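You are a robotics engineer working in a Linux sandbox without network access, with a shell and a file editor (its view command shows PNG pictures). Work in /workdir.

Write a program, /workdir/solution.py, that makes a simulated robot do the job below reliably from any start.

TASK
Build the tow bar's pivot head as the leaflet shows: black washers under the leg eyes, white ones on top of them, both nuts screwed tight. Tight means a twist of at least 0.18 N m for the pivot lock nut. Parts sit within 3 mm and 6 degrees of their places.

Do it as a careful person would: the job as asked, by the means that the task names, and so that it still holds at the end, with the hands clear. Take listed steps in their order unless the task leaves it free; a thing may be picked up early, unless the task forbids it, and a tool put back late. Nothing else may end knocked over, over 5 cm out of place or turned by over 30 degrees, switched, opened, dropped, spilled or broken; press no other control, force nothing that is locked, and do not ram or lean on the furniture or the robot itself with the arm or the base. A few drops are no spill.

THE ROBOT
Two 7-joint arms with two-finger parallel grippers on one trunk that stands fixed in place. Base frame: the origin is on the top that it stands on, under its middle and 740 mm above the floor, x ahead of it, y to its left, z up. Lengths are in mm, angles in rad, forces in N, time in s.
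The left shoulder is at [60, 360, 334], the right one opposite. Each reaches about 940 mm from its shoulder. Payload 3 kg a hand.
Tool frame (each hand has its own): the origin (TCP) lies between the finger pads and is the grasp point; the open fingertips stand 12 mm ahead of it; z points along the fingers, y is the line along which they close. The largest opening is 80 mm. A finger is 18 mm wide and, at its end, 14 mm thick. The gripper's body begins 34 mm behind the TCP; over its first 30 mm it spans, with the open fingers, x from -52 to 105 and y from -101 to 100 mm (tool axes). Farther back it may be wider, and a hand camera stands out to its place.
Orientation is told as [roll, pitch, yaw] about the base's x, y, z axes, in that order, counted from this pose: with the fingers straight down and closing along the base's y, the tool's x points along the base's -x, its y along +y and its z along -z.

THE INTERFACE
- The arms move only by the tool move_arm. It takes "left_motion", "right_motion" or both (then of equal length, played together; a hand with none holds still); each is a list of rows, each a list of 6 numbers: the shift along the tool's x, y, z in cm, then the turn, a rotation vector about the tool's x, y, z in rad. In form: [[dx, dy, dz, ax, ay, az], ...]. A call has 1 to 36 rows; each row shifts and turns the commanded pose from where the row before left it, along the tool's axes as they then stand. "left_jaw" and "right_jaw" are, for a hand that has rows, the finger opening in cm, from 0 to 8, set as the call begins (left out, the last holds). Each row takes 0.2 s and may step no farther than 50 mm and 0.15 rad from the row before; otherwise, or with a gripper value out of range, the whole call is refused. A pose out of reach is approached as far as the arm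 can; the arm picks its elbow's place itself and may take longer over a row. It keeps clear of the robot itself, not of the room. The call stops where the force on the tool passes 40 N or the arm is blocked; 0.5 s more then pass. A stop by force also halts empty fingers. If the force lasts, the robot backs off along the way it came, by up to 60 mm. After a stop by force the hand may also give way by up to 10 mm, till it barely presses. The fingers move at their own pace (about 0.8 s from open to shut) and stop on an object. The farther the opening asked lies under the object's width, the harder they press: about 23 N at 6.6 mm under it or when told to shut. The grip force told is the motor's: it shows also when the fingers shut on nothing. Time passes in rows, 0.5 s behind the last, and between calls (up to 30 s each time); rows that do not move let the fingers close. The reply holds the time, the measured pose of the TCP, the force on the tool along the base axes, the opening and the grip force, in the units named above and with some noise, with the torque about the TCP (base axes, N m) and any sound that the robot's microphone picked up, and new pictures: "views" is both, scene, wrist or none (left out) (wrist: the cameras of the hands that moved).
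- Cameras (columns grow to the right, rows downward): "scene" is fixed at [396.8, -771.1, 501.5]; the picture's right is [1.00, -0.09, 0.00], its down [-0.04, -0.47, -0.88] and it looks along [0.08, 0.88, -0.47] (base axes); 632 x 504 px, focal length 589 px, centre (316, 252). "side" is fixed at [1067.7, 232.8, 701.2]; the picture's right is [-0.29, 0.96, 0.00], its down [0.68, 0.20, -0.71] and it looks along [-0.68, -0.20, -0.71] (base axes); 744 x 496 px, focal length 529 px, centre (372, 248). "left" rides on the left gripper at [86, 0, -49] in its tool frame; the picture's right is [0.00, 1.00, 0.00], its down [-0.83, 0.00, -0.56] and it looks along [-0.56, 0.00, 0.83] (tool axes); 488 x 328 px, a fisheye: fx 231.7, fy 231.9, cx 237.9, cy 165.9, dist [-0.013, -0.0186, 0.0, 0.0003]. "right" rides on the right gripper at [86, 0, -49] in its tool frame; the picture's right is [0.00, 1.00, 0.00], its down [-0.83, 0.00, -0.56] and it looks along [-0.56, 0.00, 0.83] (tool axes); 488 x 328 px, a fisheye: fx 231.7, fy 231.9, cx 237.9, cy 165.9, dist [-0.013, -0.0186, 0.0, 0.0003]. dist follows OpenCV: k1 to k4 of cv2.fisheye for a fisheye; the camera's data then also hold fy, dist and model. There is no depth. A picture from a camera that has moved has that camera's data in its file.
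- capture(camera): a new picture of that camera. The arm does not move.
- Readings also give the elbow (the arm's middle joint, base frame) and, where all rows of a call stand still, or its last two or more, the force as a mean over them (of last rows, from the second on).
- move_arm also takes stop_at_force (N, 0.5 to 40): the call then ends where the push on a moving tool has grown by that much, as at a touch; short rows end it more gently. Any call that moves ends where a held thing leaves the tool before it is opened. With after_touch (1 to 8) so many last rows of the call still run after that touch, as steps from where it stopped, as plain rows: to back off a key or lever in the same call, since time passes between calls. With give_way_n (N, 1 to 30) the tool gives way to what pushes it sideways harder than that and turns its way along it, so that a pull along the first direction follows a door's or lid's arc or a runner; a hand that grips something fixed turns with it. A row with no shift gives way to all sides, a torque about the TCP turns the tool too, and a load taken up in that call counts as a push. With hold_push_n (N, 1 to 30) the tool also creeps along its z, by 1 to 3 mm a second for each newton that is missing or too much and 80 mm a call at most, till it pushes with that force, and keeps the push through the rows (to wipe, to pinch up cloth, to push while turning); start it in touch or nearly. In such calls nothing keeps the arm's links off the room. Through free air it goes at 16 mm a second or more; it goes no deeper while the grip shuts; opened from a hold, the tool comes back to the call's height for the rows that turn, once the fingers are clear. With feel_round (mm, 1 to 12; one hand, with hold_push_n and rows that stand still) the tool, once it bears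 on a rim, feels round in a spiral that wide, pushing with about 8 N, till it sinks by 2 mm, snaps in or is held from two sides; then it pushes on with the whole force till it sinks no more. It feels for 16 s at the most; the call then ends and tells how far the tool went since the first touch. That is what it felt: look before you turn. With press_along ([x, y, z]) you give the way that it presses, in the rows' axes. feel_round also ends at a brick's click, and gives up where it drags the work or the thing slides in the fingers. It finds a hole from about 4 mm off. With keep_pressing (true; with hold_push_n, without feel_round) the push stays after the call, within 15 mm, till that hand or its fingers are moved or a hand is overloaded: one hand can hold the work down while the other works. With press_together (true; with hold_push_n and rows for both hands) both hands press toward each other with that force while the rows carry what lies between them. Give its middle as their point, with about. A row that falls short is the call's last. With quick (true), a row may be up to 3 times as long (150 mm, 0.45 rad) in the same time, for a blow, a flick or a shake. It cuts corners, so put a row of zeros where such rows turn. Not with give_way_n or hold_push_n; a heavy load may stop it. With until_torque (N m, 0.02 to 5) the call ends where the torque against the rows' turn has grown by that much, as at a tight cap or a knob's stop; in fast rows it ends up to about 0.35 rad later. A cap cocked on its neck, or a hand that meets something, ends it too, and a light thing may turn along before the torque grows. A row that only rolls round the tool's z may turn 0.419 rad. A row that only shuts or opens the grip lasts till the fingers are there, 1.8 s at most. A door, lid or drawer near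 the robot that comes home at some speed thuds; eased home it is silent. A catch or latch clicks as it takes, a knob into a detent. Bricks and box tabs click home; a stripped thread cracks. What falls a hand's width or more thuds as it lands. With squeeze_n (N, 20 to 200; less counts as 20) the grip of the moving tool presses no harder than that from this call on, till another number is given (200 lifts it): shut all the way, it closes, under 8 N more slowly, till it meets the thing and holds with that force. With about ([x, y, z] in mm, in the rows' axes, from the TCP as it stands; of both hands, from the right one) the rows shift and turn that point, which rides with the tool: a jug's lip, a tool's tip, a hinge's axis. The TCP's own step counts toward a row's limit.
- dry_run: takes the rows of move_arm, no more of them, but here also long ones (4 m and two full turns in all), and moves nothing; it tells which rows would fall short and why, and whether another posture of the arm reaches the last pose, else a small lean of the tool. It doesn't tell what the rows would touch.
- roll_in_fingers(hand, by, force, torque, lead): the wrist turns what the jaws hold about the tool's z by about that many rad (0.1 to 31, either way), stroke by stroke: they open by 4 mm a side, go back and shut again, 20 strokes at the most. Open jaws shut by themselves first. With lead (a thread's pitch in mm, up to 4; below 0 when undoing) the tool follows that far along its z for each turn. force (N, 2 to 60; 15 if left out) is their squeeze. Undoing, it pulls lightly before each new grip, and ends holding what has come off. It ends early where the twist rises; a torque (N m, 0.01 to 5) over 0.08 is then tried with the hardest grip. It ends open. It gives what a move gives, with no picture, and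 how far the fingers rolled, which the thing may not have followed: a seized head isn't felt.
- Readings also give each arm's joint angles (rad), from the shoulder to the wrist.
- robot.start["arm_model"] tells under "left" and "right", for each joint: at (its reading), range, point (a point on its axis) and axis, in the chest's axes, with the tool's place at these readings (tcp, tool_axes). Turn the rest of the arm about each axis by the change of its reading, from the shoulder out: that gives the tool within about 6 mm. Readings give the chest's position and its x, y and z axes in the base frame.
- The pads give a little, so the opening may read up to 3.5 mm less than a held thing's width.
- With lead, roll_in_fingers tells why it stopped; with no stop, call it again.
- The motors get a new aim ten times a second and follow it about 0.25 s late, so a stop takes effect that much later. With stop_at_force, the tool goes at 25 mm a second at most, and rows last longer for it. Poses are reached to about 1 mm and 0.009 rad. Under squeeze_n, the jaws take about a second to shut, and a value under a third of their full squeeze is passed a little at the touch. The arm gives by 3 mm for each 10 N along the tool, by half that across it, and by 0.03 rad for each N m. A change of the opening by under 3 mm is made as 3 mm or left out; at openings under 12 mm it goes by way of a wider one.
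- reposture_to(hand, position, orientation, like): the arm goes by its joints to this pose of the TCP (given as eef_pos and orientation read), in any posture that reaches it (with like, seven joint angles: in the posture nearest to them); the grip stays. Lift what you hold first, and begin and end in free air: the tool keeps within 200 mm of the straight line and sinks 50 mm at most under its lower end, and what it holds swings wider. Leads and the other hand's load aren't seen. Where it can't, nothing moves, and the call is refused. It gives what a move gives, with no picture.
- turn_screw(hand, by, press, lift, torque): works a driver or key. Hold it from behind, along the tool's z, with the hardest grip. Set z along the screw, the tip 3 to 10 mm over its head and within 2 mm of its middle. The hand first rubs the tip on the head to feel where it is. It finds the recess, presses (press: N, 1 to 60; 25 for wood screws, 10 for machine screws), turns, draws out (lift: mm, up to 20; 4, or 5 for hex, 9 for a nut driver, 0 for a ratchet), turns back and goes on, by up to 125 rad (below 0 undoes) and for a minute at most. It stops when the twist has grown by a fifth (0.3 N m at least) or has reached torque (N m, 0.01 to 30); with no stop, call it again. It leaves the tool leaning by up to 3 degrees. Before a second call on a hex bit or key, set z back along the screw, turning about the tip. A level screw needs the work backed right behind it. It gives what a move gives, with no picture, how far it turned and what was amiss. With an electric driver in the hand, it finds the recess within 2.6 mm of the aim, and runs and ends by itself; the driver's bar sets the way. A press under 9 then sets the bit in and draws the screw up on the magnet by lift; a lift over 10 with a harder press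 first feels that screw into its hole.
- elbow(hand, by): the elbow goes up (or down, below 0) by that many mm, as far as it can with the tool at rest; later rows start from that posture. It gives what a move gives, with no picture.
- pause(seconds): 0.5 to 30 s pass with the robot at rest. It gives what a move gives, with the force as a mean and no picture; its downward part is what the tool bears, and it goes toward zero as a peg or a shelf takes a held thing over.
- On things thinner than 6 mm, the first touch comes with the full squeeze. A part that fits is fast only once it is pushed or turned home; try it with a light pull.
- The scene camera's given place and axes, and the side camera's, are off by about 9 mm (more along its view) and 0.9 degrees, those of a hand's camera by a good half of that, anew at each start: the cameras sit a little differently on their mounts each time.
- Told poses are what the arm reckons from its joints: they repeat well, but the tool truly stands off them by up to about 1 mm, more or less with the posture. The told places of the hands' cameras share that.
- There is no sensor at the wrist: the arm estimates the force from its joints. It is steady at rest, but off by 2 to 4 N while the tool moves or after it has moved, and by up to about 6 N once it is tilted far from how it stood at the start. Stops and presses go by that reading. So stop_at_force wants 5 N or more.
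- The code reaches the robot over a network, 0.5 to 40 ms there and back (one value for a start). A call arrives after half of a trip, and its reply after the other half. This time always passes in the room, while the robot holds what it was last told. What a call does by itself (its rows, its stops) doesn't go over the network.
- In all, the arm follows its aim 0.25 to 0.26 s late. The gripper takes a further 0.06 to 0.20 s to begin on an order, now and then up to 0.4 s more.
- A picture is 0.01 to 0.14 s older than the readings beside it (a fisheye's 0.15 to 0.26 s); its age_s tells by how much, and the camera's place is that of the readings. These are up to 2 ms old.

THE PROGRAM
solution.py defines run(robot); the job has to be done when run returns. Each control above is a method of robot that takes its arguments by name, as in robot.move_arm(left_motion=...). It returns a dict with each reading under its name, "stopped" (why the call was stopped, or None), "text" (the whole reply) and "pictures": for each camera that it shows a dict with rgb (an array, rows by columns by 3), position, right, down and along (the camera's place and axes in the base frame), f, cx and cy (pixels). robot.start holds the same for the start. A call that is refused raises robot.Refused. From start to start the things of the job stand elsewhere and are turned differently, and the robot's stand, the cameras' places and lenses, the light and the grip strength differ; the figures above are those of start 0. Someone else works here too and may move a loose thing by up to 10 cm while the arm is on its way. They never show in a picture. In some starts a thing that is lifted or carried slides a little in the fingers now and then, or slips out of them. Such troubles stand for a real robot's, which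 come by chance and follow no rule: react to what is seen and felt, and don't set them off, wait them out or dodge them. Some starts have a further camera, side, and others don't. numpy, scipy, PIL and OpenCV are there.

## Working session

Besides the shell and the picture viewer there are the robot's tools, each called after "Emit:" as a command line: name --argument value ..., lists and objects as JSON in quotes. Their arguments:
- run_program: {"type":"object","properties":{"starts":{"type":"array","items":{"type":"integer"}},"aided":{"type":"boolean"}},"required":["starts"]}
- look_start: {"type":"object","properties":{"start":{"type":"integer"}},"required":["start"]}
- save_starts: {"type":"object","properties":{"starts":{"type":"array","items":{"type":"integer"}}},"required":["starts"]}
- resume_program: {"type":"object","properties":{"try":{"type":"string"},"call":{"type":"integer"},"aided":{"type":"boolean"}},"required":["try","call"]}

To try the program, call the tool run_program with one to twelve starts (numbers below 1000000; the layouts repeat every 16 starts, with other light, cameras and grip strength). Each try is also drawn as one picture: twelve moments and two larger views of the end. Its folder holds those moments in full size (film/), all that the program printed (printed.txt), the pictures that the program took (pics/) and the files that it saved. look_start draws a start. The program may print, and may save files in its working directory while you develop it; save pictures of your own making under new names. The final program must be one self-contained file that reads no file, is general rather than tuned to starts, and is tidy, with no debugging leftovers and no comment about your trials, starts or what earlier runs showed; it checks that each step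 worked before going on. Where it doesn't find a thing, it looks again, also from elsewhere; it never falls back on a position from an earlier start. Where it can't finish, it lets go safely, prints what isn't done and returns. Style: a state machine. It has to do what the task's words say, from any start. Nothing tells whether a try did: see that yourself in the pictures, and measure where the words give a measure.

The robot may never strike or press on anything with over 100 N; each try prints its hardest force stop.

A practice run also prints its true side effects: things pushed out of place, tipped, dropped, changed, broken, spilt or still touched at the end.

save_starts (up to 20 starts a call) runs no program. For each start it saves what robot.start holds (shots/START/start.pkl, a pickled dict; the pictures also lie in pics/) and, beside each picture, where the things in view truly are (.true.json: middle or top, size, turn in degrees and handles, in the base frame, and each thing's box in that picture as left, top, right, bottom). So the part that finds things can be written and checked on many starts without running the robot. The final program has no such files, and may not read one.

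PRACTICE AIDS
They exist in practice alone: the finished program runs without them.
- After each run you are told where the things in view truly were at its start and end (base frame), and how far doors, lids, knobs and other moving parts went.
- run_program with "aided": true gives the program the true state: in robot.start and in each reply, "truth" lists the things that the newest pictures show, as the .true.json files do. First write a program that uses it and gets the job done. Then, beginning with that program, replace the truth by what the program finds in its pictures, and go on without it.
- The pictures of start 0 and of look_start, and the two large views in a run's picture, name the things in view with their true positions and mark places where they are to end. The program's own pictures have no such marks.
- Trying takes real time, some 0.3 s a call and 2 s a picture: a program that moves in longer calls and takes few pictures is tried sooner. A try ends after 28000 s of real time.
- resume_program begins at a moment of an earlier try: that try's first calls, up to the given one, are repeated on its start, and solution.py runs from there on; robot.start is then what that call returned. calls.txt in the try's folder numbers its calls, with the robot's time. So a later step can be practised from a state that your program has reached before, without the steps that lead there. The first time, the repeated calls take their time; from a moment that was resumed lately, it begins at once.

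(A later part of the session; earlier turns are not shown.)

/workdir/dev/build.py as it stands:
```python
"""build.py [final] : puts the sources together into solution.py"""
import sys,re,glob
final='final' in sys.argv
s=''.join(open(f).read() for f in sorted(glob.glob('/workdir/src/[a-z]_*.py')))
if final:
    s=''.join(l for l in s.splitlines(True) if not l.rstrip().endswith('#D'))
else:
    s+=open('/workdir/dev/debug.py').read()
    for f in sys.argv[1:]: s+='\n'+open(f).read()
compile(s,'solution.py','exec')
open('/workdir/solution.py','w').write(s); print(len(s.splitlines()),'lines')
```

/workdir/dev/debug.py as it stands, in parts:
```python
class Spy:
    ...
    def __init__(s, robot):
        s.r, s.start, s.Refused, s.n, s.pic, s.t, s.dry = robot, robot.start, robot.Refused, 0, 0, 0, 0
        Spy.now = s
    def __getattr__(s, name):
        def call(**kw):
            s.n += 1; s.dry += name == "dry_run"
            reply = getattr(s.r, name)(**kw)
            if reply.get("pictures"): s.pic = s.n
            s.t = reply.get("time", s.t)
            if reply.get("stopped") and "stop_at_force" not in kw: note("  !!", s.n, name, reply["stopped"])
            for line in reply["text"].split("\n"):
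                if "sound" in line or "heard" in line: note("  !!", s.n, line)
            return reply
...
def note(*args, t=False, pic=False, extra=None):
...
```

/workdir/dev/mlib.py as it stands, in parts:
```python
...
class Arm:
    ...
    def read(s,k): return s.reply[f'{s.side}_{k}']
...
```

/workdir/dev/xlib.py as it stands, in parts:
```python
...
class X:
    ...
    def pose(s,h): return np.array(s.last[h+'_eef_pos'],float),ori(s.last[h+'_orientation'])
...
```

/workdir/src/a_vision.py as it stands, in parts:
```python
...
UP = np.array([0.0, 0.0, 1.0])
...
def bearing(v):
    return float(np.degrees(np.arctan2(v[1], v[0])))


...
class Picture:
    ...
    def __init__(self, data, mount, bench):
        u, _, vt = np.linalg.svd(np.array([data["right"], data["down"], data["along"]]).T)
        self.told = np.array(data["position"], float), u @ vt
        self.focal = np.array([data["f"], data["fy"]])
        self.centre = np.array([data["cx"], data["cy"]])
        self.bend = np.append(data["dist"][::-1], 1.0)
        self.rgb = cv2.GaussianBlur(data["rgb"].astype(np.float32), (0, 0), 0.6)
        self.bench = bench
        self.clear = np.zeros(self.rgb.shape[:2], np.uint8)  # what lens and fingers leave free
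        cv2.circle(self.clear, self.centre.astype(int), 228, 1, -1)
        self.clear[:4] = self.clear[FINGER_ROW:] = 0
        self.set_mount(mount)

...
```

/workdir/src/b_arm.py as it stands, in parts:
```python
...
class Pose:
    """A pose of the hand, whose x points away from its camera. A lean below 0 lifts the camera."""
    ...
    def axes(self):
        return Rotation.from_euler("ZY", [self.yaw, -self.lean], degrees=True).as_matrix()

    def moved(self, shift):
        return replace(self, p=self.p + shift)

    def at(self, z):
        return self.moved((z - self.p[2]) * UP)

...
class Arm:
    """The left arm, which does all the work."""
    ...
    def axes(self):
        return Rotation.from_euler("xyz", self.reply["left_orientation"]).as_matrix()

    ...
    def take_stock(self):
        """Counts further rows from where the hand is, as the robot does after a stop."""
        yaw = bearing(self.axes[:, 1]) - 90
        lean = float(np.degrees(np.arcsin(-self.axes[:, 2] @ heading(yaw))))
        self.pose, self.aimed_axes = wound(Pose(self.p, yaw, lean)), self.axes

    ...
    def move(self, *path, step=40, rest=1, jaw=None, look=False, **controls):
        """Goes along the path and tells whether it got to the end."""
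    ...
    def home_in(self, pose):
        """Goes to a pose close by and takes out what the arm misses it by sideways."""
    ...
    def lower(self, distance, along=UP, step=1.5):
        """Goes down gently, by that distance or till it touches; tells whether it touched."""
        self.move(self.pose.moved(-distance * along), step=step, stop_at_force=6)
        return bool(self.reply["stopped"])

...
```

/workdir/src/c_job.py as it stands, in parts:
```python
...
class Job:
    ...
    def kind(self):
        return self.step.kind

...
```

```bash
cd /workdir; grep -vE '^(CHOOSE|RELEASE|VERIFY|INSPECT|INSERT|CARRY|GRASP)' runs/015_start4/log.txt | cut -c1-260
```

```text
PREPARE 0 t=0 #0
SURVEY 0 t=6 #2
no survey from 740 85
CALIBRATE 0 t=32 #22
leaflet [290.4 201.9 0.0] [-0.7 0.7 0.0] 210.00
calibrated [451.2 -42.4 44.2] [453.9 -33.1 -0.0 44.7 0.0 0.0 5.5 1.6 -14.2 -0.4 0.4 -0.2] 0.90 7 3 [122.0 94.0 64.0]
leaflet [286.1 207.4 0.0] [-0.7 0.7 0.0] 210.00
red bumper [(0.45, 179, -117), (0.35, 179, -117), (0.19, 179, -116), (0.19, 179, -116), (0.17, 180, -115), (0.16, 179, -115), (0.07, 189, -103), (0.07, 175, -113)]
  flat [178.6 -116.3 4.7 0.0 0.0 0.0] 0.97 0.40 pic38
  above [179.0 -116.3 35.5] -0.00 0 moved [-0.2 0.1 0.0 0.0 0.0 0.0] 0.94 pic40
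  down [0.0 0.1 0.2] None [-0.7 -0.9 -0.2]
  gripped 21.40 [-0.0 -0.2 -31.9 -0.1 -0.1 -0.0]
  in hand [0.2 0.2 -31.8 0.0 0.2 0.7] moved [0.2 0.2 0.1 0.0 0.2 0.7] 0.57 0.30 pic51
  yoke [0.4 0.4 -0.1] 0.74
  entry 31.64 True [0.5 -1.1 0.3] [-0.2 -0.1]
  !! 56 move_arm stopped in row 3 (left hand): it sank and bears again, or is held from two sides; the commanded pose is now the measured one
  felt 11.84 [-0.1 0.8] [0.6 -0.9 -0.1] the left tool went since the first touch: [0.1, 0.9, -19.5] stopped in row 3 (left hand): it sank and bears again, or is held from two sides; the commanded pose is now the measured one
  lowered 11.84 False [-0.2 -0.9 2.4]
  yoke [0.0 -0.0 -0.0] 0.82 pic61
  seated [-0.0 -0.3 -0.5 0.0 0.1 0.1] 0.90 0.55
bushing [(0.66, 219, -73), (0.66, 221, -73), (0.63, 137, -160), (0.6, 220, -73), (0.58, 220, -72), (0.57, 221, -73), (0.57, 220, -73), (0.4, 136, -160)]
  flat [219.8 -73.1 5.0 0.0 0.0 0.0] 0.71 0.73 pic65
  above [220.5 -73.0 37.5] 0.00 0 moved [-0.3 -0.2 0.0 0.0 0.0 0.0] 0.84 pic67
  down [0.3 -0.1 0.3] None [-0.2 -0.5 -0.3]
  gripped 22.80 [-0.4 0.2 -33.9 -0.1 0.1 0.2]
  in hand [-0.6 0.5 -33.9 0.0 0.3 0.3] moved [-0.2 0.5 -0.0 0.0 0.3 0.1] 0.85 0.81 pic75
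  yoke [-0.3 -0.2 -0.2] 0.92
  entry 68.26 False [-0.3 -1.2 0.3] [0.1 -0.0]
  lowered 11.76 False [0.0 -0.9 2.7]
  yoke [-0.3 -0.0 -0.1] 0.93 pic86
  seated [0.3 0.0 -0.7 0.0 -0.2 -0.2] 0.72 0.25
bushing [(0.63, 137, -160), (0.4, 136, -160), (0.38, 137, -159), (0.36, 137, -160), (0.33, 138, -159), (0.24, 140, -156), (0.07, 148, -137), (0.06, 369, -164)]
  flat [137.5 -159.2 4.7 0.0 0.0 0.0] 0.84 0.93 pic90
  above [137.2 -159.4 37.5] -165.00 0 moved [-0.0 0.3 0.0 0.0 0.0 0.0] 0.82 pic92
  down [0.5 0.6 -0.9] None [-0.7 -0.7 -0.1]
  gripped 23.30 [0.7 0.6 -32.6 165.0 0.2 -0.1]
  in hand [1.6 -0.4 -32.4 0.0 0.3 0.0] moved [0.9 -0.4 0.2 0.0 0.3 0.1] 0.78 0.73 pic104
  yoke [0.4 0.4 0.2] 0.75
  entry 66.57 False [0.2 -0.6 -0.1] [-0.1 -0.1]
  lowered 11.87 True [-0.8 -1.1 0.5]
  yoke [0.6 0.3 0.2] 0.80 pic111
  seated [0.1 -0.2 0.2 0.0 -0.4 -0.4] 0.66 0.16
black thrust washer [(0.46, 358, -226), (0.45, 358, -226), (0.43, 296, -291), (0.41, 295, -291), (0.41, 358, -226), (0.26, 357, -227), (0.24, 296, -292), (0.24, 358, -227)]
  flat [359.1 -225.4 12.9 0.0 0.0 0.0] 0.63 0.72 pic115
  above [359.0 -225.4 25.5] -15.00 0 moved [-1.3 -1.0 0.0 0.0 0.0 0.0] 0.73 pic117
  down [-0.3 -0.0 0.3] None [-1.3 -0.5 0.6]
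  gripped 44.70 [0.4 0.1 -12.7 14.9 0.1 -0.2]
  in hand [0.3 0.1 -12.5 0.0 -2.4 -0.6] moved [-0.1 0.1 0.2 0.0 -2.4 -0.4] 0.67 0.36 pic128
  yoke [-0.2 0.3 -0.2] 0.83
  entry 40.09 True [-0.4 -1.4 0.7] [-0.2 -0.3]
  !! 141 move_arm stopped in row 3 (left hand): it sank and bears again, or is held from two sides; the commanded pose is now the measured one
  felt 26.49 [-1.4 -1.3] [0.3 -1.3 0.8] the left tool went since the first touch: [-1.5, -0.5, -13.4] stopped in row 3 (left hand): it sank and bears again, or is held from two sides; the commanded pose is now the measured one
  yoke [-0.7 -0.3 -0.1] 0.90 pic145
  seated [0.3 -0.1 0.7 0.0 -1.6 1.8] 0.61 0.27
black thrust washer [(0.43, 296, -291), (0.41, 295, -291), (0.24, 296, -292), (0.19, 295, -293), (0.18, 293, -293), (0.08, 295, -292), (0.04, 379, -241), (0.04, 2, -110)]
  flat [295.6 -290.8 12.6 0.0 0.0 0.0] 0.83 0.70 pic149
  above [295.8 -290.6 25.5] -195.00 0 moved [-0.2 -0.2 0.0 0.0 0.0 0.0] 0.77 pic151
  down [-0.3 0.2 0.2] None [-1.0 -0.5 0.5]
  gripped 44.90 [-0.4 0.1 -12.7 -165.0 -0.2 -0.1]
  in hand [0.5 -1.1 -12.6 0.0 -0.2 -0.5] moved [0.9 -1.1 0.1 0.0 -0.2 -0.3] 0.59 0.32 pic162
  yoke [0.6 0.4 0.1] 0.65
  entry 38.14 False [0.2 -1.7 0.9] [-0.2 -0.3]
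  lowered 28.44 False [0.3 -1.4 0.9]
  yoke [0.5 0.4 0.2] 0.75 pic171
  seated [-0.5 -0.1 -0.1 0.0 1.1 -2.2] 0.62 0.30
leg eye [(0.89, 645, 187), (0.83, 591, 133), (0.72, 644, 188), (0.69, 591, 134), (0.65, 591, 135), (0.54, 592, 135), (0.53, 589, 134), (0.49, 646, 189)]
  flat [644.7 188.0 4.3 44.4 0.0 0.0] 0.67 0.95 pic175
  above [668.6 163.9 28.5] -45.56 0 moved [-0.4 -0.4 0.0 0.6 0.0 0.0] 0.74 pic177
  down [0.2 -1.2 0.1] None [-1.4 -1.7 0.2]
  gripped 25.70 [-34.9 0.6 -24.7 90.5 0.0 -0.1]
  in hand [-35.7 -0.3 -23.9 90.4 -0.3 -0.1] moved [-0.8 -0.3 0.8 0.4 -0.3 -0.0] 0.83 0.74 pic184
  yoke [0.2 -1.0 0.2] 0.93
  entry 38.13 False [-0.6 -0.8 -1.6] [0.1 0.1]
  lowered 18.16 False [-0.2 -0.4 -1.6]
  yoke [-0.4 -0.6 -0.1] 0.88 pic198
  seated [-0.1 0.2 1.2 0.9 0.3 3.0] 0.65 0.40
leg eye [(0.83, 591, 133), (0.69, 591, 134), (0.65, 591, 135), (0.54, 592, 135), (0.53, 589, 134), (0.48, 306, -177), (0.44, 248, -242), (0.4, 305, -172)]
  flat [589.8 134.2 3.4 45.1 0.0 0.0] 0.72 0.95 pic202
  above [614.3 110.3 28.5] -44.97 0 moved [0.4 -0.2 0.0 0.1 0.0 0.0] 0.71 pic204
  down [-0.0 -0.3 0.8] None [-1.4 -0.6 1.6]
  gripped 25.70 [-34.4 0.4 -25.3 89.9 -0.1 0.1]
  in hand [-35.5 0.1 -24.8 90.1 -0.2 -0.0] moved [-1.2 0.1 0.5 0.1 -0.2 -0.1] 0.80 0.65 pic212
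  yoke [0.2 0.3 0.1] 0.81
  entry 38.84 False [-0.8 -2.0 -1.7] [0.2 0.3]
  lowered 18.14 False [-0.6 -0.6 -1.4]
  yoke [0.7 0.7 0.0] 0.69 pic226
  seated [-0.2 0.8 -0.8 0.2 3.9 2.7] 0.69 0.53
white thrust washer [(0.99, 304, -174), (0.99, 304, -174), (0.99, 242, -239), (0.95, 304, -173), (0.95, 241, -239), (0.93, 303, -174), (0.93, 241, -239), (0.92, 304, -174)]
  flat [304.3 -173.8 12.4 0.0 0.0 0.0] 0.91 0.99 pic230
  above [304.0 -173.9 25.5] -15.00 0 moved [-0.4 -0.0 0.0 0.0 0.0 0.0] 0.77 pic232
  down [0.6 -0.5 2.0] None [0.4 -1.2 0.1]
  gripped 44.90 [-0.1 -0.4 -14.6 15.0 0.1 0.0]
  in hand [-0.5 0.3 -14.6 0.0 -1.4 -0.6] moved [-0.5 0.3 -0.0 0.0 -1.4 -0.6] 0.62 0.66 pic243
  yoke [-0.6 -0.6 -0.1] 0.91
  entry 40.48 False [-2.2 -2.4 2.9] [0.2 0.0]
  yoke [-0.5 -0.4 -0.1] 0.81 pic259
  seated [0.5 -0.2 0.7 0.0 -0.5 3.5] 0.58 0.74
white thrust washer [(0.99, 242, -239), (0.95, 241, -239), (0.93, 241, -239), (0.87, 241, -240), (0.83, 241, -239), (0.82, 241, -240), (0.76, 240, -240), (0.71, 646, 187)]
  flat [241.2 -238.8 13.6 0.0 0.0 0.0] 0.98 1.00 pic263
  above [240.9 -239.0 25.5] -195.00 0 moved [0.2 0.7 0.0 0.0 0.0 0.0] 0.91 pic265
  down [0.6 -0.0 2.4] None [-1.1 -1.4 1.2]
RECOVER 8 t=428 #272
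  recover [241.7 -238.4 27.9] 57.90
  flat [241.5 -238.5 13.4 0.0 0.0 0.0] 0.90 0.97 pic281
  above [241.4 -238.4 25.5] -225.00 0 moved [0.3 -0.1 0.0 0.0 0.0 0.0] 0.83 pic283
  down [0.1 -0.1 2.7] None [-0.3 -0.2 0.5]
RECOVER 8 t=444 #288
  recover [241.8 -238.6 28.2] 57.90
SHORT [0.1 -0.2 3.5] 0.00 {}
  flat [241.4 -238.7 13.5 0.0 0.0 0.0] 0.91 0.98 pic296
  above [241.3 -238.5 25.5] -240.00 0 moved [0.1 0.2 0.0 0.0 0.0 0.0] 0.88 pic298
  down [0.5 -0.3 0.4] None [0.0 -1.0 0.9]
  gripped 43.30 [0.7 0.2 -12.1 -119.9 0.0 0.1]
  in hand [1.8 -0.9 -11.8 0.0 -1.5 -0.1] moved [1.1 -0.9 0.3 0.0 -1.5 -0.2] 0.44 0.29 pic306
  yoke [0.2 0.5 0.2] 0.72
  entry 39.72 True [-1.5 -0.6 1.8] [-0.0 0.8]
  yoke [0.3 0.1 0.1] 0.71 pic316
  seated [0.3 -0.2 0.6 0.0 2.2 -0.0] 0.67 0.80
top plate [(0.48, 571, 250), (0.08, 556, 259), (0.07, 564, 181), (0.03, 533, 175)]
  nothing there pic320
top plate [(0.32, 573, 253), (0.07, 564, 181), (0.03, 533, 175)]
  nothing there pic324
top plate [(0.32, 570, 250), (0.07, 564, 181), (0.03, 533, 175)]
  nothing there pic328
top plate [(0.38, 572, 252), (0.07, 564, 181), (0.03, 533, 175)]
  nothing there pic332
top plate [(0.32, 572, 253), (0.07, 564, 181), (0.03, 533, 175)]
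  nothing there pic336
top plate [(0.33, 573, 253), (0.07, 564, 181), (0.03, 533, 175)]
  nothing there pic340
top plate [(0.31, 572, 253), (0.07, 564, 181), (0.03, 533, 175)]
  nothing there pic344
top plate [(0.3, 570, 250), (0.07, 564, 181), (0.03, 533, 175)]
  nothing there pic348
top plate [(0.33, 572, 253), (0.07, 564, 181), (0.03, 533, 175)]
  nothing there pic352
top plate [(0.33, 572, 252), (0.07, 564, 181), (0.03, 533, 175)]
  nothing there pic356
top plate [(0.32, 572, 253), (0.07, 564, 181), (0.03, 533, 175)]
  nothing there pic360
top plate [(0.33, 572, 253), (0.07, 564, 181), (0.03, 533, 175)]
  nothing there pic364
top plate [(0.32, 572, 253), (0.07, 564, 181), (0.03, 533, 175)]
  nothing there pic368
top plate [(0.34, 572, 253), (0.07, 564, 181), (0.03, 533, 175)]
  nothing there pic372
top plate [(0.42, 571, 251), (0.07, 564, 181), (0.03, 533, 175)]
  nothing there pic376
top plate [(0.34, 573, 253), (0.07, 564, 181), (0.03, 533, 175)]
  nothing there pic380
top plate [(0.33, 572, 253), (0.07, 564, 181), (0.03, 533, 175)]
  nothing there pic384
top plate [(0.34, 572, 253), (0.07, 564, 181), (0.03, 533, 175)]
  flat [570.1 250.5 12.9 45.0 0.0 0.0] 0.90 0.50 pic388
  above [570.1 250.5 26.0] 44.96 0 moved [0.1 0.3 0.0 0.1 0.0 0.0] 1.00 pic390
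  down [-0.3 -0.7 -0.3] None [-0.8 -1.1 0.5]
  gripped 49.80 [0.8 0.1 -12.8 0.4 0.1 0.1]
  in hand [0.8 -0.7 -12.6 0.2 0.3 -0.1] moved [0.0 -0.7 0.2 0.2 0.3 -0.2] 0.88 0.33 pic401
  yoke [-0.3 0.7 -0.1] 0.64
  entry 67.76 False [-0.8 -1.5 -3.9] [-0.1 0.0]
  lowered 43.26 True [-1.1 -0.8 -2.6]
  yoke [-0.2 -0.0 -0.0] 0.73 pic412
  seated [0.6 0.1 -0.6 0.3 1.3 1.4] 0.81 0.66
bolt washer [(0.65, 588, -78), (0.59, 360, -107), (0.57, 360, -105), (0.57, 360, -107), (0.56, 588, -78), (0.48, 360, -107), (0.48, 587, -77), (0.44, 360, -107)]
  flat [587.8 -78.1 0.1 0.0 0.0 0.0] 0.99 0.43 pic416
  above [587.9 -78.1 12.5] -75.00 0 moved [-0.3 0.1 0.0 0.0 0.0 0.0] 0.94 pic418
  down [-0.0 0.4 -0.1] stopped in row 11 (left hand): the force on the tool changed by as much as was asked; the commanded pose now lies on the row's line, as far along as the tool got [-0.1 0.1 0.7]
  gripped 28.60 [0.4 -0.1 -12.4 75.1 -0.1 -0.2]
  in hand [-0.1 0.3 -12.6 0.0 0.0 -0.7] moved [-0.5 0.3 -0.2 0.0 0.0 -0.5] 0.91 0.65 pic429
  yoke [-0.4 -0.1 -0.2] 0.91
  entry 68.22 False [0.1 -1.0 0.1] [-0.3 0.6]
  lowered 50.82 False [0.2 -1.8 2.2]
  yoke [-0.1 -0.1 -0.1] 0.76 pic446
  seated [0.3 -0.2 -0.7 0.0 1.8 2.0] 0.60 0.38
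bolt washer [(0.59, 360, -107), (0.57, 360, -105), (0.57, 360, -107), (0.48, 360, -107), (0.44, 360, -107), (0.39, 359, -108), (0.39, 360, -108), (0.37, 360, -108)]
  flat [360.4 -106.5 1.3 0.0 0.0 0.0] 0.85 0.80 pic450
  above [359.8 -107.1 12.5] 30.00 0 moved [0.5 -0.3 0.0 0.0 0.0 0.0] 0.70 pic452
  down [0.1 0.3 -0.3] None [-1.3 -0.2 2.2]
  !! 460 move_arm stopped in row 1 (left hand): the force on the tool passed its limit at 40 N (the readings are from after the stop); the commanded pose is now the measured one
  gripped 36.30 [-0.2 0.2 -12.3 -30.0 -0.2 0.0]
RECOVER 11 t=657 #460
  recover [360.5 -107.5 12.3] 36.30 stopped in row 1 (left hand): the force on the tool passed its limit at 40 N (the readings are from after the stop); the commanded pose is now the measured one
  flat [361.1 -108.1 -0.8 0.0 0.0 0.0] 0.98 0.62 pic466
  above [360.6 -108.4 12.5] 30.00 0 moved [-0.0 0.3 0.0 0.0 0.0 0.0] 0.66 pic468
  down [-0.1 0.0 -0.1] stopped in row 10 (left hand): the force on the tool changed by as much as was asked; the commanded pose now lies on the row's line, as far along as the tool got [-0.2 -1.5 -0.2]
  gripped 28.10 [0.1 0.0 -12.4 -30.0 0.3 0.0]
  in hand [-0.4 -0.9 -12.4 0.0 -0.2 -1.2] moved [-0.4 -0.9 0.0 0.0 -0.2 -1.2] 0.55 0.28 pic479
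  yoke [0.2 0.6 0.2] 0.56
  entry 68.54 False [-0.3 -1.5 0.2] [0.1 -0.2]
  lowered 50.84 False [-0.3 -2.0 2.0]
  yoke [0.3 0.1 0.2] 0.72 pic490
  seated [-0.3 0.0 -0.6 0.0 0.7 -2.2] 0.69 0.26
lock nut [(0.3, 695, 231), (0.15, 694, 229), (0.1, 747, 176), (0.08, 359, -106), (0.05, 8, -112), (0.04, 747, 178)]
  flat [693.5 225.6 9.0 0.0 0.0 0.0] 0.67 0.66 pic494
  flat [697.7 228.6 5.8 0.0 0.0 0.0] 0.83 0.84 pic499
  above [696.6 228.9 21.5] -195.32 0 moved [-0.4 -0.3 0.0 0.0 0.0 0.0] 0.75 pic501
  down [-0.2 0.2 1.0] None [-1.2 -1.0 -0.9]
  gripped 26.70 [-0.4 0.2 -18.4 -164.4 0.2 0.0]
  in hand [0.1 0.4 -17.9 0.0 -0.4 -2.9] moved [0.5 0.4 0.5 0.0 -0.4 -2.9] 0.72 0.63 pic512
  yoke [-0.4 -0.3 0.1] 0.85
  entry 67.98 False [0.1 -1.6 0.0] [-0.6 0.0]
SCREW 12 t=738 #518
  screwed 63.47 -226.59 42.40 fingers rolled: 17.279 strokes: 7
  screwed 58.07 -217.21 36.40 fingers rolled: 15.533 strokes: 6
  !! 521 roll_in_fingers the twist at the wrist rose to the torque asked for
  screwed 55.90 -32.03 37.20 fingers rolled: 7.226 strokes: 6 stopped: the twist at the wrist rose to the torque asked for
  yoke [-0.7 -0.3 -0.1] 0.79 pic525
  seated [0.1 0.0 0.6 0.0 -1.4 2.5] 0.70 0.59
lock nut [(0.1, 747, 176), (0.08, 359, -106), (0.05, 8, -112), (0.04, 747, 178)]
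  flat [749.4 175.7 3.9 0.0 0.0 0.0] 0.88 0.93 pic529
  above [749.4 175.7 21.5] -134.86 0 moved [-0.2 -0.3 0.0 0.0 0.0 0.0] 0.81 pic531
  down [0.3 0.1 0.9] None [-0.5 -0.7 0.4]
  gripped 26.70 [0.3 -0.1 -18.5 134.7 0.0 0.0]
  in hand [-0.1 -0.6 -18.7 0.0 0.8 1.0] moved [-0.4 -0.6 -0.2 0.0 0.8 1.0] 0.55 0.76 pic542
  yoke [0.3 0.3 0.1] 0.41
  entry 68.42 False [-0.7 -1.2 0.6] [-0.2 0.1]
SCREW 13 t=953 #545
  screwed 62.93 -225.41 41.60 fingers rolled: 17.296 strokes: 6
  screwed 58.02 -221.52 41.60 fingers rolled: 15.708 strokes: 6
  !! 548 roll_in_fingers the twist at the wrist rose to the torque asked for
  screwed 57.12 -63.88 41.90 fingers rolled: 4.538 strokes: 4 stopped: the twist at the wrist rose to the torque asked for
  !! 549 roll_in_fingers the twist at the wrist rose to the torque asked for
  screwed 55.12 -3.67 37.70 fingers rolled: 3.491 strokes: 4 stopped: the twist at the wrist rose to the torque asked for
  yoke [0.7 0.1 -0.0] 0.70 pic553
  seated [-0.0 -0.1 -1.5 0.0 -0.0 0.3] 0.64 0.51
FINISH 14 t=1159 #553
```

View /workdir/runs/015_start4/film.png

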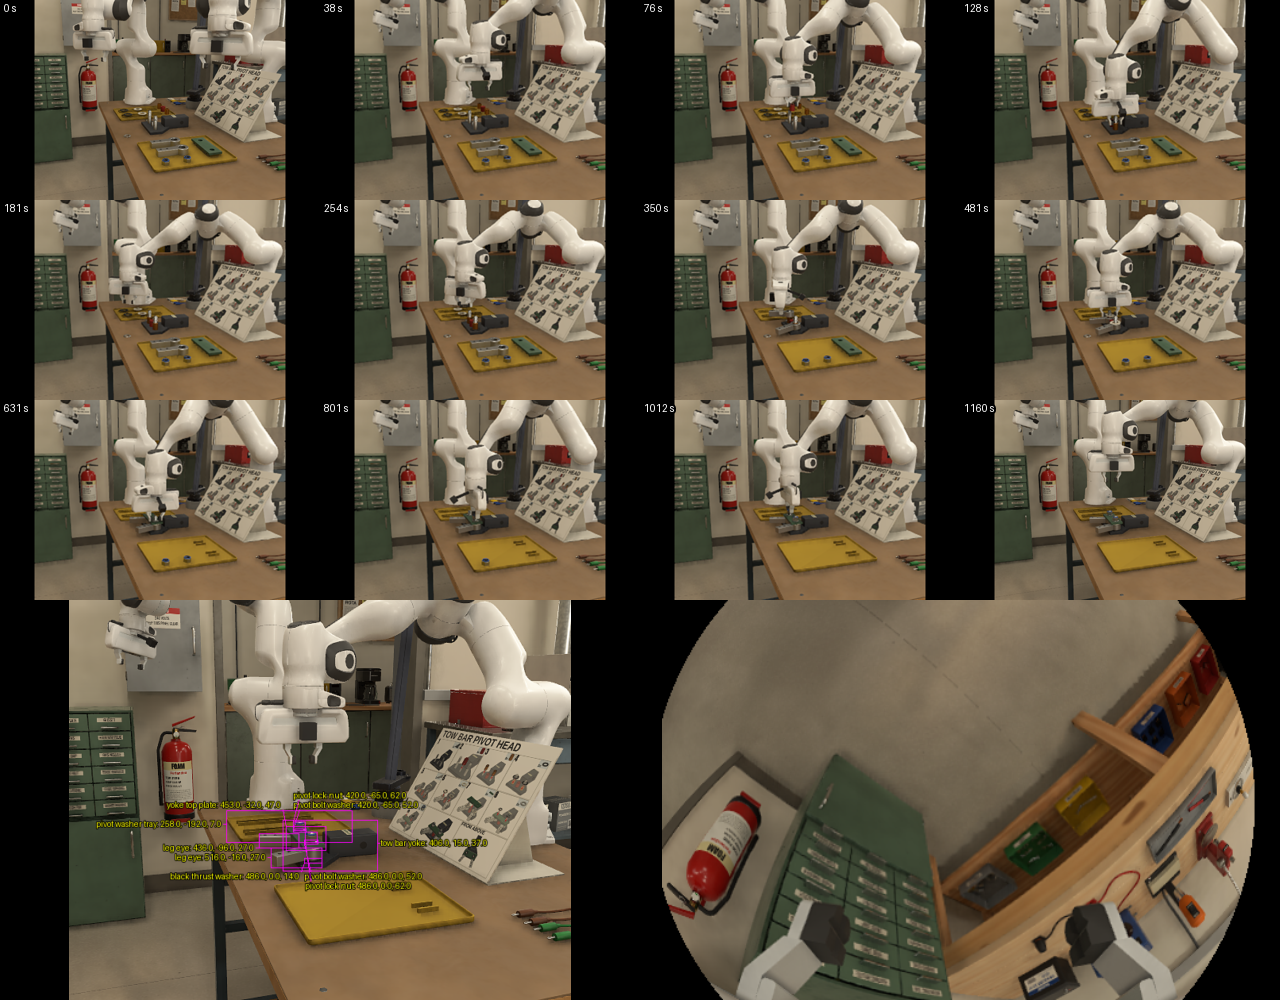

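```bash
cd /workdir; grep -vE '^(CHOOSE|RELEASE|VERIFY|INSPECT|INSERT|CARRY|GRASP)|nothing there|^top plate' runs/015_start0/log.txt | sed 's/stopped in row.*//' | cut -c1-150 | awk 'NR<6 || /^(white|leg eye)/{p=1} NR==6{p=0} p' | head -130
```

```text
PREPARE 0 t=0 #0
SURVEY 0 t=6 #2
no survey from 740 85
CALIBRATE 0 t=33 #22
leaflet [241.8 169.1 0.0] [-0.7 0.7 0.0] 220.80
leg eye [(0.93, 644, 187), (0.86, 589, 133), (0.77, 644, 187), (0.71, 590, 133), (0.67, 590, 135), (0.55, 589, 134), (0.53, 591, 136), (0.38, 302, -16
  flat [643.5 188.1 3.3 44.6 0.0 0.0] 0.75 0.93 pic194
  above [667.3 163.2 28.5] -45.39 0 moved [-0.7 0.4 0.0 0.2 0.0 0.0] 0.61 pic196
  down [-0.0 0.1 1.4] None [1.4 -0.1 1.0]
  gripped 25.80 [-34.3 -0.3 -24.8 90.3 -0.1 -0.1]
  in hand [-34.0 -0.8 -24.5 90.0 -0.7 -0.2] moved [0.3 -0.8 0.3 -0.0 -0.7 -0.2] 0.63 0.70 pic204
  yoke [0.3 0.3 -0.1] 0.96
  entry 39.04 False [0.7 -1.8 -1.8] [-0.2 0.5]
  lowered 17.97 False [1.6 -1.8 -3.4]
  yoke [0.7 0.3 -0.0] 0.88 pic221
  seated [-0.3 0.3 1.7 1.8 0.2 3.4] 0.58 0.42
leg eye [(0.86, 589, 133), (0.71, 590, 133), (0.67, 590, 135), (0.55, 589, 134), (0.53, 591, 136), (0.38, 302, -165), (0.38, 304, -172), (0.37, 243, -
  flat [588.7 134.4 2.8 45.1 0.0 0.0] 0.71 0.97 pic225
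  above [613.7 110.4 28.5] -45.03 0 moved [-0.7 -0.0 0.0 0.0 0.0 0.0] 0.76 pic227
  down [0.1 0.4 0.6] None [0.3 0.2 -0.9]
  gripped 25.80 [-33.9 -0.5 -25.2 90.2 -0.1 0.0]
  in hand [-34.2 -0.2 -24.8 90.3 -0.1 -0.1] moved [-0.4 -0.2 0.4 0.3 -0.1 -0.1] 0.69 0.65 pic238
  yoke [-0.2 0.4 -0.0] 0.77
  entry 39.30 False [1.5 1.4 -2.9] [-0.4 -0.1]
  lowered 18.40 False [1.9 0.3 -4.3]
  yoke [-0.1 0.1 -0.0] 0.67 pic252
  seated [-0.1 0.6 -0.0 -1.3 4.3 3.0] 0.72 0.53
white thrust washer [(0.99, 300, -167), (0.99, 237, -230), (0.99, 301, -167), (0.95, 236, -230), (0.94, 236, -231), (0.93, 300, -166), (0.93, 299, -16
  flat [300.4 -166.5 12.8 0.0 0.0 0.0] 0.88 0.97 pic256
  above [300.3 -166.6 25.5] -15.00 0 moved [-0.4 0.1 0.0 0.0 0.0 0.0] 0.77 pic258
  down [0.1 0.2 1.3] None [-1.2 -0.3 -0.6]
  gripped 44.90 [0.0 -0.3 -13.7 15.0 -0.1 -0.1]
  !! 268 move_arm 
RECOVER 7 t=431 #268
  recover [396.4 -61.0 97.8] 27.00 
white thrust washer [(0.99, 237, -230), (0.95, 236, -230), (0.95, 237, -230), (0.94, 236, -231), (0.92, 237, -231), (0.82, 237, -230), (0.73, 236, -23
  flat [236.6 -229.3 13.4 0.0 0.0 0.0] 0.89 1.00 pic277
  above [236.6 -229.5 25.5] -75.00 0 moved [-0.2 -0.0 0.0 0.0 0.0 0.0] 0.86 pic279
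  down [-0.9 0.0 0.8] None [1.1 -0.1 -0.6]
  gripped 44.90 [0.2 0.9 -13.3 75.0 0.0 0.1]
  in hand [0.8 0.1 -13.2 0.0 -1.5 0.1] moved [0.6 0.1 0.1 0.0 -1.5 -0.0] 0.50 0.48 pic290
  yoke [-0.3 -0.3 -0.2] 0.76
  entry 39.28 False [0.9 -1.0 1.8] [-0.2 0.8]
  yoke [-0.3 -0.1 -0.1] 0.84 pic306
  seated [0.2 0.3 1.0 0.0 -0.6 3.9] 0.59 0.74
white thrust washer [(0.67, 647, 184), (0.66, 592, 128), (0.64, 601, 135), (0.6, 596, 140), (0.54, 589, 132), (0.52, 591, 145), (0.46, 644, 187), (0.2
white thrust washer [(0.66, 592, 128), (0.64, 601, 135), (0.6, 596, 140), (0.54, 589, 132), (0.52, 591, 145), (0.24, 334, -96), (0.06, 113, 33), (0.05
white thrust washer [(0.24, 334, -96), (0.06, 113, 33), (0.05, 68, -282), (0.04, 104, 39), (0.04, 679, 135), (0.04, 682, 135), (0.04, 752, 173), (0.03
  flat [333.4 -96.9 11.4 0.0 0.0 0.0] 0.50 0.81 pic314
  leaning [332.1 -97.8 7.8 0.0 -15.2 13.8] 0.95 1.00
  above [336.1 -93.4 16.3] 47.85 0 moved [0.3 0.2 0.0 0.0 0.0 0.0] 0.65 pic316
  down [0.6 0.4 0.7] None [1.0 -0.6 -1.1]
  gripped 44.40 [-6.7 0.2 -9.1 -47.9 0.2 20.4]
  in hand [-6.4 -0.7 -8.8 0.0 0.1 20.3] moved [0.2 -0.7 0.4 0.0 0.1 -0.2] 0.59 0.40 pic323
  yoke [0.2 -0.0 0.2] 0.51
  entry 42.86 True [-0.7 -0.7 0.3] [0.8 0.1]
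SHORT [6.7 5.2 -2.8] 0.05 {'hold_push_n': 8, 'feel_round': 3}
  felt 40.09 [7.5 5.3] [-0.1 3.1 9.6] the left tool went since the first touch: [6.4, 5.1, -2.3]
  lowered 40.06 True [1.3 0.7 0.7]
  yoke [1.6 0.9 1.0] 0.68 pic341
  seated [0.1 -0.1 0.8 0.0 1.2 -0.3] 0.40 0.29
  flat [568.9 250.5 12.1 44.8 0.0 0.0] 0.87 0.54 pic361
  above [568.8 250.3 26.0] 44.70 0 moved [-0.2 0.1 0.0 0.3 0.0 0.0] 0.95 pic363
  down [-0.7 -0.8 -0.8] None [-0.8 -1.5 -1.6]
  gripped 49.80 [1.1 -0.1 -12.1 0.2 0.2 -0.2]
  in hand [1.1 -0.5 -12.3 0.1 0.3 -0.4] moved [0.1 -0.5 -0.2 0.1 0.3 -0.2] 0.94 0.28 pic374
  yoke [0.3 0.1 0.2] 0.85
  entry 67.29 False [0.7 -0.6 -3.5] [0.1 -0.0]
  lowered 44.99 True [-1.7 -0.6 -2.8]
  !! 382 move_arm 
  felt 44.79 [-1.5 -0.1] [-1.9 -1.2 -1.6] the left tool went since the first touch: [-1.9, 0.0, -0.1] 
  lowered 44.78 True [-1.6 -0.8 -2.1]
  !! 384 move_arm 
  felt 44.39 [-2.7 -0.3] [0.3 -1.4 -3.5] the left tool went since the first touch: [-1.5, 0.0, 0.0] 
  lowered 44.49 True [0.2 -1.1 -3.7]
  yoke [-1.8 -0.2 -0.4] 0.73 pic389
  seated [-0.8 -0.0 0.6 -0.1 -0.1 1.4] 0.76 0.57
bolt washer [(0.65, 302, -35), (0.6, 303, -36), (0.57, 387, -280), (0.56, 303, -35), (0.55, 388, -279), (0.49, 303, -35), (0.44, 388, -279), (0.36, 30
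  flat [303.5 -35.7 0.2 0.0 0.0 0.0] 0.77 0.79 pic393
  above [303.7 -35.6 12.5] 45.00 0 moved [-0.4 -0.3 0.0 0.0 0.0 0.0] 0.61 pic395
  down [-0.4 -0.6 -0.4] 
  gripped 28.80 [0.6 0.1 -12.1 -44.9 -0.1 0.2]
  in hand [0.9 0.2 -12.0 0.0 -0.2 0.5] moved [0.3 0.2 0.1 0.0 -0.2 0.4] 0.89 0.65 pic406
  yoke [0.2 -0.1 -0.2] 0.66
  entry 68.07 False [-0.1 -0.2 -0.4] [0.3 0.4]
  lowered 51.97 True [0.3 -0.6 0.8]
  yoke [-0.1 0.1 -0.1] 0.79 pic423
  seated [0.4 -0.2 -0.0 0.0 -1.2 0.6] 0.39 0.44
bolt washer [(0.57, 387, -280), (0.55, 388, -279), (0.44, 388, -279), (0.34, 755, 174), (0.31, 388, -279), (0.27, 762, 170), (0.26, 705, 224), (0.24, 
  flat [387.8 -278.3 -0.1 0.0 0.0 0.0] 0.81 0.96 pic427
  above [387.8 -278.3 12.5] -45.00 0 moved [-0.5 -0.3 0.0 0.0 0.0 0.0] 0.84 pic429
  down [-0.3 -0.0 -0.8] None [-1.3 0.1 1.8]
  gripped 28.60 [0.1 0.6 -11.7 45.0 0.0 0.0]
  in hand [-1.1 -0.3 -12.1 0.0 -0.6 -0.0] moved [-1.2 -0.3 -0.4 0.0 -0.6 -0.0] 0.83 0.38 pic440
  yoke [0.3 0.3 0.1] 0.55
  entry 68.56 False [1.0 -0.3 0.3] [0.7 -0.1]
  lowered 54.56 True [1.6 0.3 0.0]
  !! 448 move_arm 
  felt 54.67 [-0.3 0.6] [1.9 -0.3 -1.0] the left tool went since the first touch: [-0.8, 0.5, 0.2] 
  lowered 54.46 True [0.9 -0.3 -0.6]
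  !! 450 move_arm 
  felt 54.17 [-0.8 -0.1] [1.3 -0.4 -1.9] the left tool went since the first touch: [-0.6, -0.9, 0.0] 
  lowered 54.17 True [0.8 -0.6 -1.4]
  !! 452 move_arm 
  felt 54.57 [-1.5 0.4] [0.1 -1.9 -0.3] the left tool went since the first touch: [-0.9, 0.5, 0.2] 
  in hand [-1.2 -0.4 -12.1 0.0 -0.4 0.4] moved [-0.0 -0.1 -0.0 0.0 0.2 0.4] 0.85 0.41 pic455
  yoke [-0.9 -0.2 -0.2] 0.53
  entry 70.74 True [-0.8 -0.7 -0.4] [-0.4 -0.4]
  !! 462 move_arm 
  felt 54.45 [-1.2 0.4] [-0.9 -1.4 1.6] the left tool went since the first touch: [-0.8, 0.8, -16.1] 
  lowered 54.65 True [-1.3 -1.3 1.6]
  !! 464 move_arm 
  felt 54.35 [-2.0 0.8] [1.3 -1.3 0.8] the left tool went since the first touch: [-0.7, 0.1, 0.2] 
  lowered 54.24 True [-0.9 -0.6 1.0]
  !! 466 move_arm 
  felt 54.15 [-1.0 -0.1] [-1.5 -0.6 1.7] the left tool went since the first touch: [0.8, -0.4, 0.0] 
  in hand [-0.6 -0.1 -11.9 0.0 1.0 0.6] moved [0.6 0.3 0.3 0.0 1.5 0.3] 0.61 0.24 pic469
  yoke [-0.9 -0.1 -0.3] 0.55
  entry 70.41 True [-1.1 0.9 -0.8] [-0.1 0.1]
  !! 482 move_arm 
  felt 54.51 [-1.2 1.0] [0.0 0.4 -1.2] the left tool went since the first touch: [-0.9, 0.9, -14.8] 
  lowered 54.51 True [0.5 0.1 -1.3]
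  !! 484 move_arm 
  felt 54.71 [-2.3 1.3] [0.3 0.1 -0.4] the left tool went since the first touch: [-1.3, 0.3, 0.2] 
  lowered 54.71 True [0.2 -0.5 -0.3]
  !! 486 move_arm 
  felt 54.42 [-1.6 0.8] [-1.2 0.6 -0.4] the left tool went since the first touch: [0.9, -0.5, -0.1] 
  in hand [-0.2 -0.3 -11.8 0.0 2.6 3.3] moved [0.4 -0.2 0.1 0.0 1.5 2.7] 0.70 0.45 pic489
  yoke [-0.6 -0.2 -0.2] 0.31
  entry 69.75 True [1.9 -0.3 -1.4] [-0.8 -0.2]
```

```bash
cd /workdir; grep -n '!! 268' runs/015_start0/log.txt; grep -A8 -B2 '^red bumper' runs/015_start0/log.txt | cut -c1-150; grep -E "entry|felt|moved|nothing|RECOVER" runs/015_start0/log.txt | head -24 | cut -c1-110;  P=runs/015_start0/pics; ls $P | grep png | tr '\n' ' ' | cut -c1-1500; sed -n '266,270p' runs/015_start0/calls.txt
```

```text
148:  !! 268 move_arm stopped in row 15 (left hand): the held thing left the tool; the commanded pose is now the measured one
leaflet [249.8 170.2 0.0] [-0.8 0.6 0.0] 211.20
CHOOSE 0 t=53 #34
red bumper [(0.48, 177, -107), (0.36, 176, -106), (0.19, 176, -105), (0.19, 176, -105), (0.16, 177, -105), (0.08, 178, -108), (0.07, 178, -108), (0.07
INSPECT 0 t=53 #34
  flat [176.5 -106.5 4.3 0.0 0.0 0.0] 0.95 0.52 pic38
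GRASP 0 t=59 #38
  above [176.7 -106.5 35.5] 0.00 0 moved [0.0 -0.1 0.0 0.0 0.0 0.0] 0.98 pic40
  down [-0.1 0.1 0.2] None [0.4 -2.8 -1.4]
  gripped 22.40 [0.0 0.0 -31.9 -0.1 0.1 0.1]
CARRY 0 t=74 #49
  in hand [-0.0 -0.1 -31.7 0.0 0.5 0.4] moved [-0.1 -0.1 0.2 0.0 0.5 0.3] 0.54 0.37 pic51
  above [176.7 -106.5 35.5] 0.00 0 moved [0.0 -0.1 0.0 0.0 0.0 0.0] 0.98 pic40
  in hand [-0.0 -0.1 -31.7 0.0 0.5 0.4] moved [-0.1 -0.1 0.2 0.0 0.5 0.3] 0.54 0.37 pic51
  entry 30.36 True [0.1 0.0 -0.8] [0.5 0.4]
  felt 11.96 [0.5 0.4] [0.5 1.9 0.2] the left tool went since the first touch: [0.0, -0.3, -17.3] stopped in r
  above [218.9 -64.0 37.5] -0.00 0 moved [0.1 -0.0 0.0 0.0 0.0 0.0] 0.87 pic73
  in hand [1.4 0.7 -33.6 0.0 0.6 -0.0] moved [0.6 0.7 -0.2 0.0 0.6 0.1] 0.85 0.82 pic84
  entry 67.88 False [-1.2 -1.5 -0.5] [-0.1 0.1]
  above [134.8 -148.6 37.5] -165.00 0 moved [0.1 0.1 0.0 0.0 0.0 0.0] 0.86 pic98
  in hand [-0.2 -0.6 -33.5 0.0 -0.2 -0.2] moved [-0.3 -0.6 -0.1 0.0 -0.2 -0.1] 0.75 0.66 pic107
  entry 67.47 False [0.3 -1.0 -0.8] [0.7 -0.5]
  above [353.3 -220.1 25.5] -240.00 0 moved [0.1 -0.1 0.0 0.0 0.0 0.0] 0.67 pic131
  in hand [0.5 0.2 -12.4 0.0 -0.1 1.8] moved [0.6 0.2 0.0 0.0 -0.1 2.0] 0.56 0.30 pic142
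  entry 38.85 False [1.1 1.1 1.1] [0.0 0.2]
  above [289.8 -282.5 25.5] -180.00 0 moved [0.7 -0.8 0.0 0.0 0.0 0.0] 0.69 pic165
  in hand [-0.1 -0.4 -12.2 0.0 -0.1 -1.8] moved [0.2 -0.4 0.2 0.0 -0.1 -1.8] 0.62 0.47 pic177
  entry 38.28 False [-0.5 1.3 0.6] [0.0 -0.6]
  above [667.3 163.2 28.5] -45.39 0 moved [-0.7 0.4 0.0 0.2 0.0 0.0] 0.61 pic196
  in hand [-34.0 -0.8 -24.5 90.0 -0.7 -0.2] moved [0.3 -0.8 0.3 -0.0 -0.7 -0.2] 0.63 0.70 pic204
  entry 39.04 False [0.7 -1.8 -1.8] [-0.2 0.5]
  above [613.7 110.4 28.5] -45.03 0 moved [-0.7 -0.0 0.0 0.0 0.0 0.0] 0.76 pic227
  in hand [-34.2 -0.2 -24.8 90.3 -0.1 -0.1] moved [-0.4 -0.2 0.4 0.3 -0.1 -0.1] 0.69 0.65 pic238
  entry 39.30 False [1.5 1.4 -2.9] [-0.4 -0.1]
  above [300.3 -166.6 25.5] -15.00 0 moved [-0.4 0.1 0.0 0.0 0.0 0.0] 0.77 pic258
RECOVER 7 t=431 #268
000_left.png 000_right.png 000_scene.png 000_side.png 005_left.png 007_left.png 010_left.png 012_left.png 014_left.png 017_left.png 019_left.png 022_left.png 024_left.png 027_left.png 029_left.png 032_left.png 034_left.png 037_left.png 039_left.png 042_left.png 044_left.png 047_left.png 049_left.png 063_left.png 083_left.png 085_left.png 088_left.png 090_left.png 103_left.png 113_left.png 115_left.png 118_left.png 120_left.png 131_left.png 146_left.png 148_left.png 150_left.png 154_left.png 156_left.png 158_left.png 170_left.png 189_left.png 191_left.png 194_left.png 196_left.png 209_left.png 223_left.png 226_left.png 228_left.png 230_left.png 239_left.png 257_left.png 260_left.png 262_left.png 264_left.png 276_left.png 291_left.png 293_left.png 295_left.png 297_left.png 308_left.png 312_left.png 315_left.png 317_left.png 319_left.png 331_left.png 348_left.png 350_left.png 352_left.png 354_left.png 356_left.png 358_left.png 366_left.png 385_left.png 387_left.png 389_left.png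 392_left.png 394_left.png 396_left.png 398_left.png 400_left.png 402_left.png 404_left.png 406_left.png 408_left.png 419_left.png 435_left.png 437_left.png 440_left.png 442_left.png 453_left.png 471_left.png 473_left.png 475_left.png 477_left.png 489_left.png 504_left.png 519_left.png 540_left.png 555_left.png 565_left.png 580_left.png 
266 427.4 s move_arm
267 427.4 s dry_run
268 430.8 s move_arm
269 432.7 s move_arm
270 434.2 s move_arm
```

```bash
cd /workdir; python3 - <<'EOF'
p='dev/debug.py'; s=open(p).read()
s=s.replace('''            if reply.get("pictures"): s.pic = s.n
''','''            if reply.get("pictures"):
                s.pic += 1
                for d in reply["pictures"].values(): d["n"] = s.pic
            for k in set(reply) - set(s.start) - s.keys: s.keys.add(k); note("  key", k, reply[k])
''')
s=s.replace("        Spy.now = s\n","        Spy.now, s.keys = s, {'truth'}\n")
s+='''
FITS = []
_fit = fit
def fit(pictures, kind, place, spread, reaches=(4, 3, 2, 1.5)):
    import sys, pickle
    out = _fit(pictures, kind, place, spread, reaches)
    who = sys._getframe(1).f_code.co_name
    if who not in ("settle", "fit_leaning", "<listcomp>"):
        with open("fits.pkl", "ab") as f:
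            pickle.dump(dict(who=who, kind=kind.name, guess=np.array(place), place=out[0], share=out[1], bench=pictures[0].bench,
                             pics=[(p.n, p.p, p.R, np.packbits(p.clear[::4, ::4])) for p in pictures]), f)
    return out
'''
open(p,'w').write(s)
p='src/a_vision.py'; s=open(p).read()
s=s.replace('''        self.bench = bench
''','''        self.bench = bench
        self.n = data.get("n")  #D
''')
open(p,'w').write(s)
EOF
cat > dev/x1.py <<'EOF'
def run(robot):
    robot=Spy(robot); a=Arm(robot)
    def rd(tag): note(tag,a.p,f"{a.pose.yaw:.1f} {bearing(a.axes[:,0]):.1f}",a.width,a.reply['left_grip_force'],'T',np.array(a.reply['left_torque'])*100,'F',a.reply['left_contact_force'],extra=a.reply,t=True)
    # nut at (420,-65) yaw -151 ; (486,0) yaw -3
    for xy,ny in (((420.3,-65.2),-151),((485.7,-0.2),-3)):
        yaw=ny+30; yaw=yaw+60*round((-30-yaw)/60)
        a.move(a.pose.at(130),Pose(np.array([*xy,130.]),yaw),jaw=34); a.home_in(Pose(np.array([*xy,85.]),yaw)); a.lower(13); rd('over')
        a.move(rest=8,jaw=0,squeeze_n=60); rd('grip')
        for k in range(12):
            a.move(replace(a.pose,yaw=a.pose.yaw-.5),rest=3); rd('turn')
            if abs(a.reply['left_torque'][2])>.45: break
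        a.move(rest=6,jaw=34); rd('open')
        a.move(a.pose.at(130))
    a.take_stock()
    # tracking
    for xy,yaw in (((486,-60),-135),((420,-120),45)):
        a.move(Pose(np.array([*xy,150.]),yaw),rest=2); e0=a.p-a.pose.p; out=[]
        for kw in ({},{'stop_at_force':6}):
            for k in range(5): a.move(a.pose.moved(-4*UP),step=2,**kw); out.append(a.p-a.pose.p-e0)
        note('down',np.array(out)[:,0],np.array(out)[:,1],np.array(out)[:,2]); out=[]
        for d in ([.3,0,0],[.3,0,0],[0,.3,0],[0,.3,0],[-.3,0,0],[0,-.3,0],[0,0,0],[0,0,0],[0,0,.5],[0,0,.5]):
            a.move(a.pose.moved(np.array(d)),rest=2); out.append(a.p-a.pose.p-e0)
        note('side',np.array(out)[:,0],np.array(out)[:,1],np.array(out)[:,2])
EOF
python3 dev/build.py dev/x1.py
```

```text
1193 lines
```

Emit:
resume_program --try "015_start4" --call 554

```text
start 4: the program ran to its end; ended at 1269 s after 78 calls; force stops 1, the hardest at 40 N; side effects: none; picture: runs/016_start4/film.png
truly, at the start (base frame, mm): tow bar yoke middle [406.0, 15.0, 37.0], turned 45.0 degrees; pivot bushing middle [137.0, -159.0, 20.0], turned 46.0 degrees; black thrust washer middle [295.0, -290.0, 15.0], turned 46.0 degrees; leg eye middle [614.0, 110.0, 16.0], turned 45.0 degrees; white thrust washer middle [241.0, -238.0, 15.0], turned 46.0 degrees; pivot bolt washer middle [587.0, -78.0, 2.0], turned -159.0 degrees; pivot bushing middle [220.0, -73.0, 20.0], turned 46.0 degrees; black thrust washer middle [357.0, -225.0, 15.0], turned 46.0 degrees; leg eye middle [668.0, 164.0, 16.0], turned 45.0 degrees; white thrust washer middle [303.0, -173.0, 15.0], turned 46.0 degrees; pivot bolt washer middle [360.0, -107.0, 2.0], turned 167.0 degrees; leg bumper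 middle [178.0, -116.0, 18.0], turned 46.0 degrees; yoke top plate middle [569.0, 251.0, 17.0], turned 45.0 degrees; pivot lock nut middle [749.0, 176.0, 12.0], turned 45.0 degrees; pivot lock nut middle [696.0, 229.0, 12.0], turned 45.0 degrees; pivot leg tray middle [629.0, 191.0, 7.0], turned 45.0 degrees
truly, at the end (base frame, mm): tow bar yoke middle [406.0, 15.0, 37.0], turned 45.0 degrees; pivot bushing middle [420.0, -65.0, 28.0], turned -102.0 degrees; black thrust washer middle [420.0, -65.0, 14.0], turned -74.0 degrees; leg eye middle [436.0, -96.0, 27.0], turned 26.0 degrees; white thrust washer middle [420.0, -65.0, 41.0], turned -29.0 degrees; pivot bolt washer middle [486.0, 0.0, 52.0], turned 139.0 degrees; pivot bushing middle [486.0, 0.0, 27.0], turned -88.0 degrees; black thrust washer middle [486.0, 0.0, 14.0], turned -75.0 degrees; leg eye middle [516.0, -16.0, 27.0], turned 62.0 degrees; white thrust washer middle [486.0, 0.0, 41.0], turned -75.0 degrees; pivot bolt washer middle [420.0, -65.0, 52.0], turned 179.0 degrees; leg bumper middle [453.0, -33.0, 26.0], turned 91.0 degrees; yoke top plate middle [453.0, -32.0, 47.0], turned 44.0 degrees; pivot lock nut middle [420.0, -65.0, 62.0], turned -153.0 degrees; pivot lock nut middle [486.0, 0.0, 62.0], turned -5.0 degrees; pivot washer tray middle [258.0, -192.0, 7.0], turned 46.0 degrees
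```

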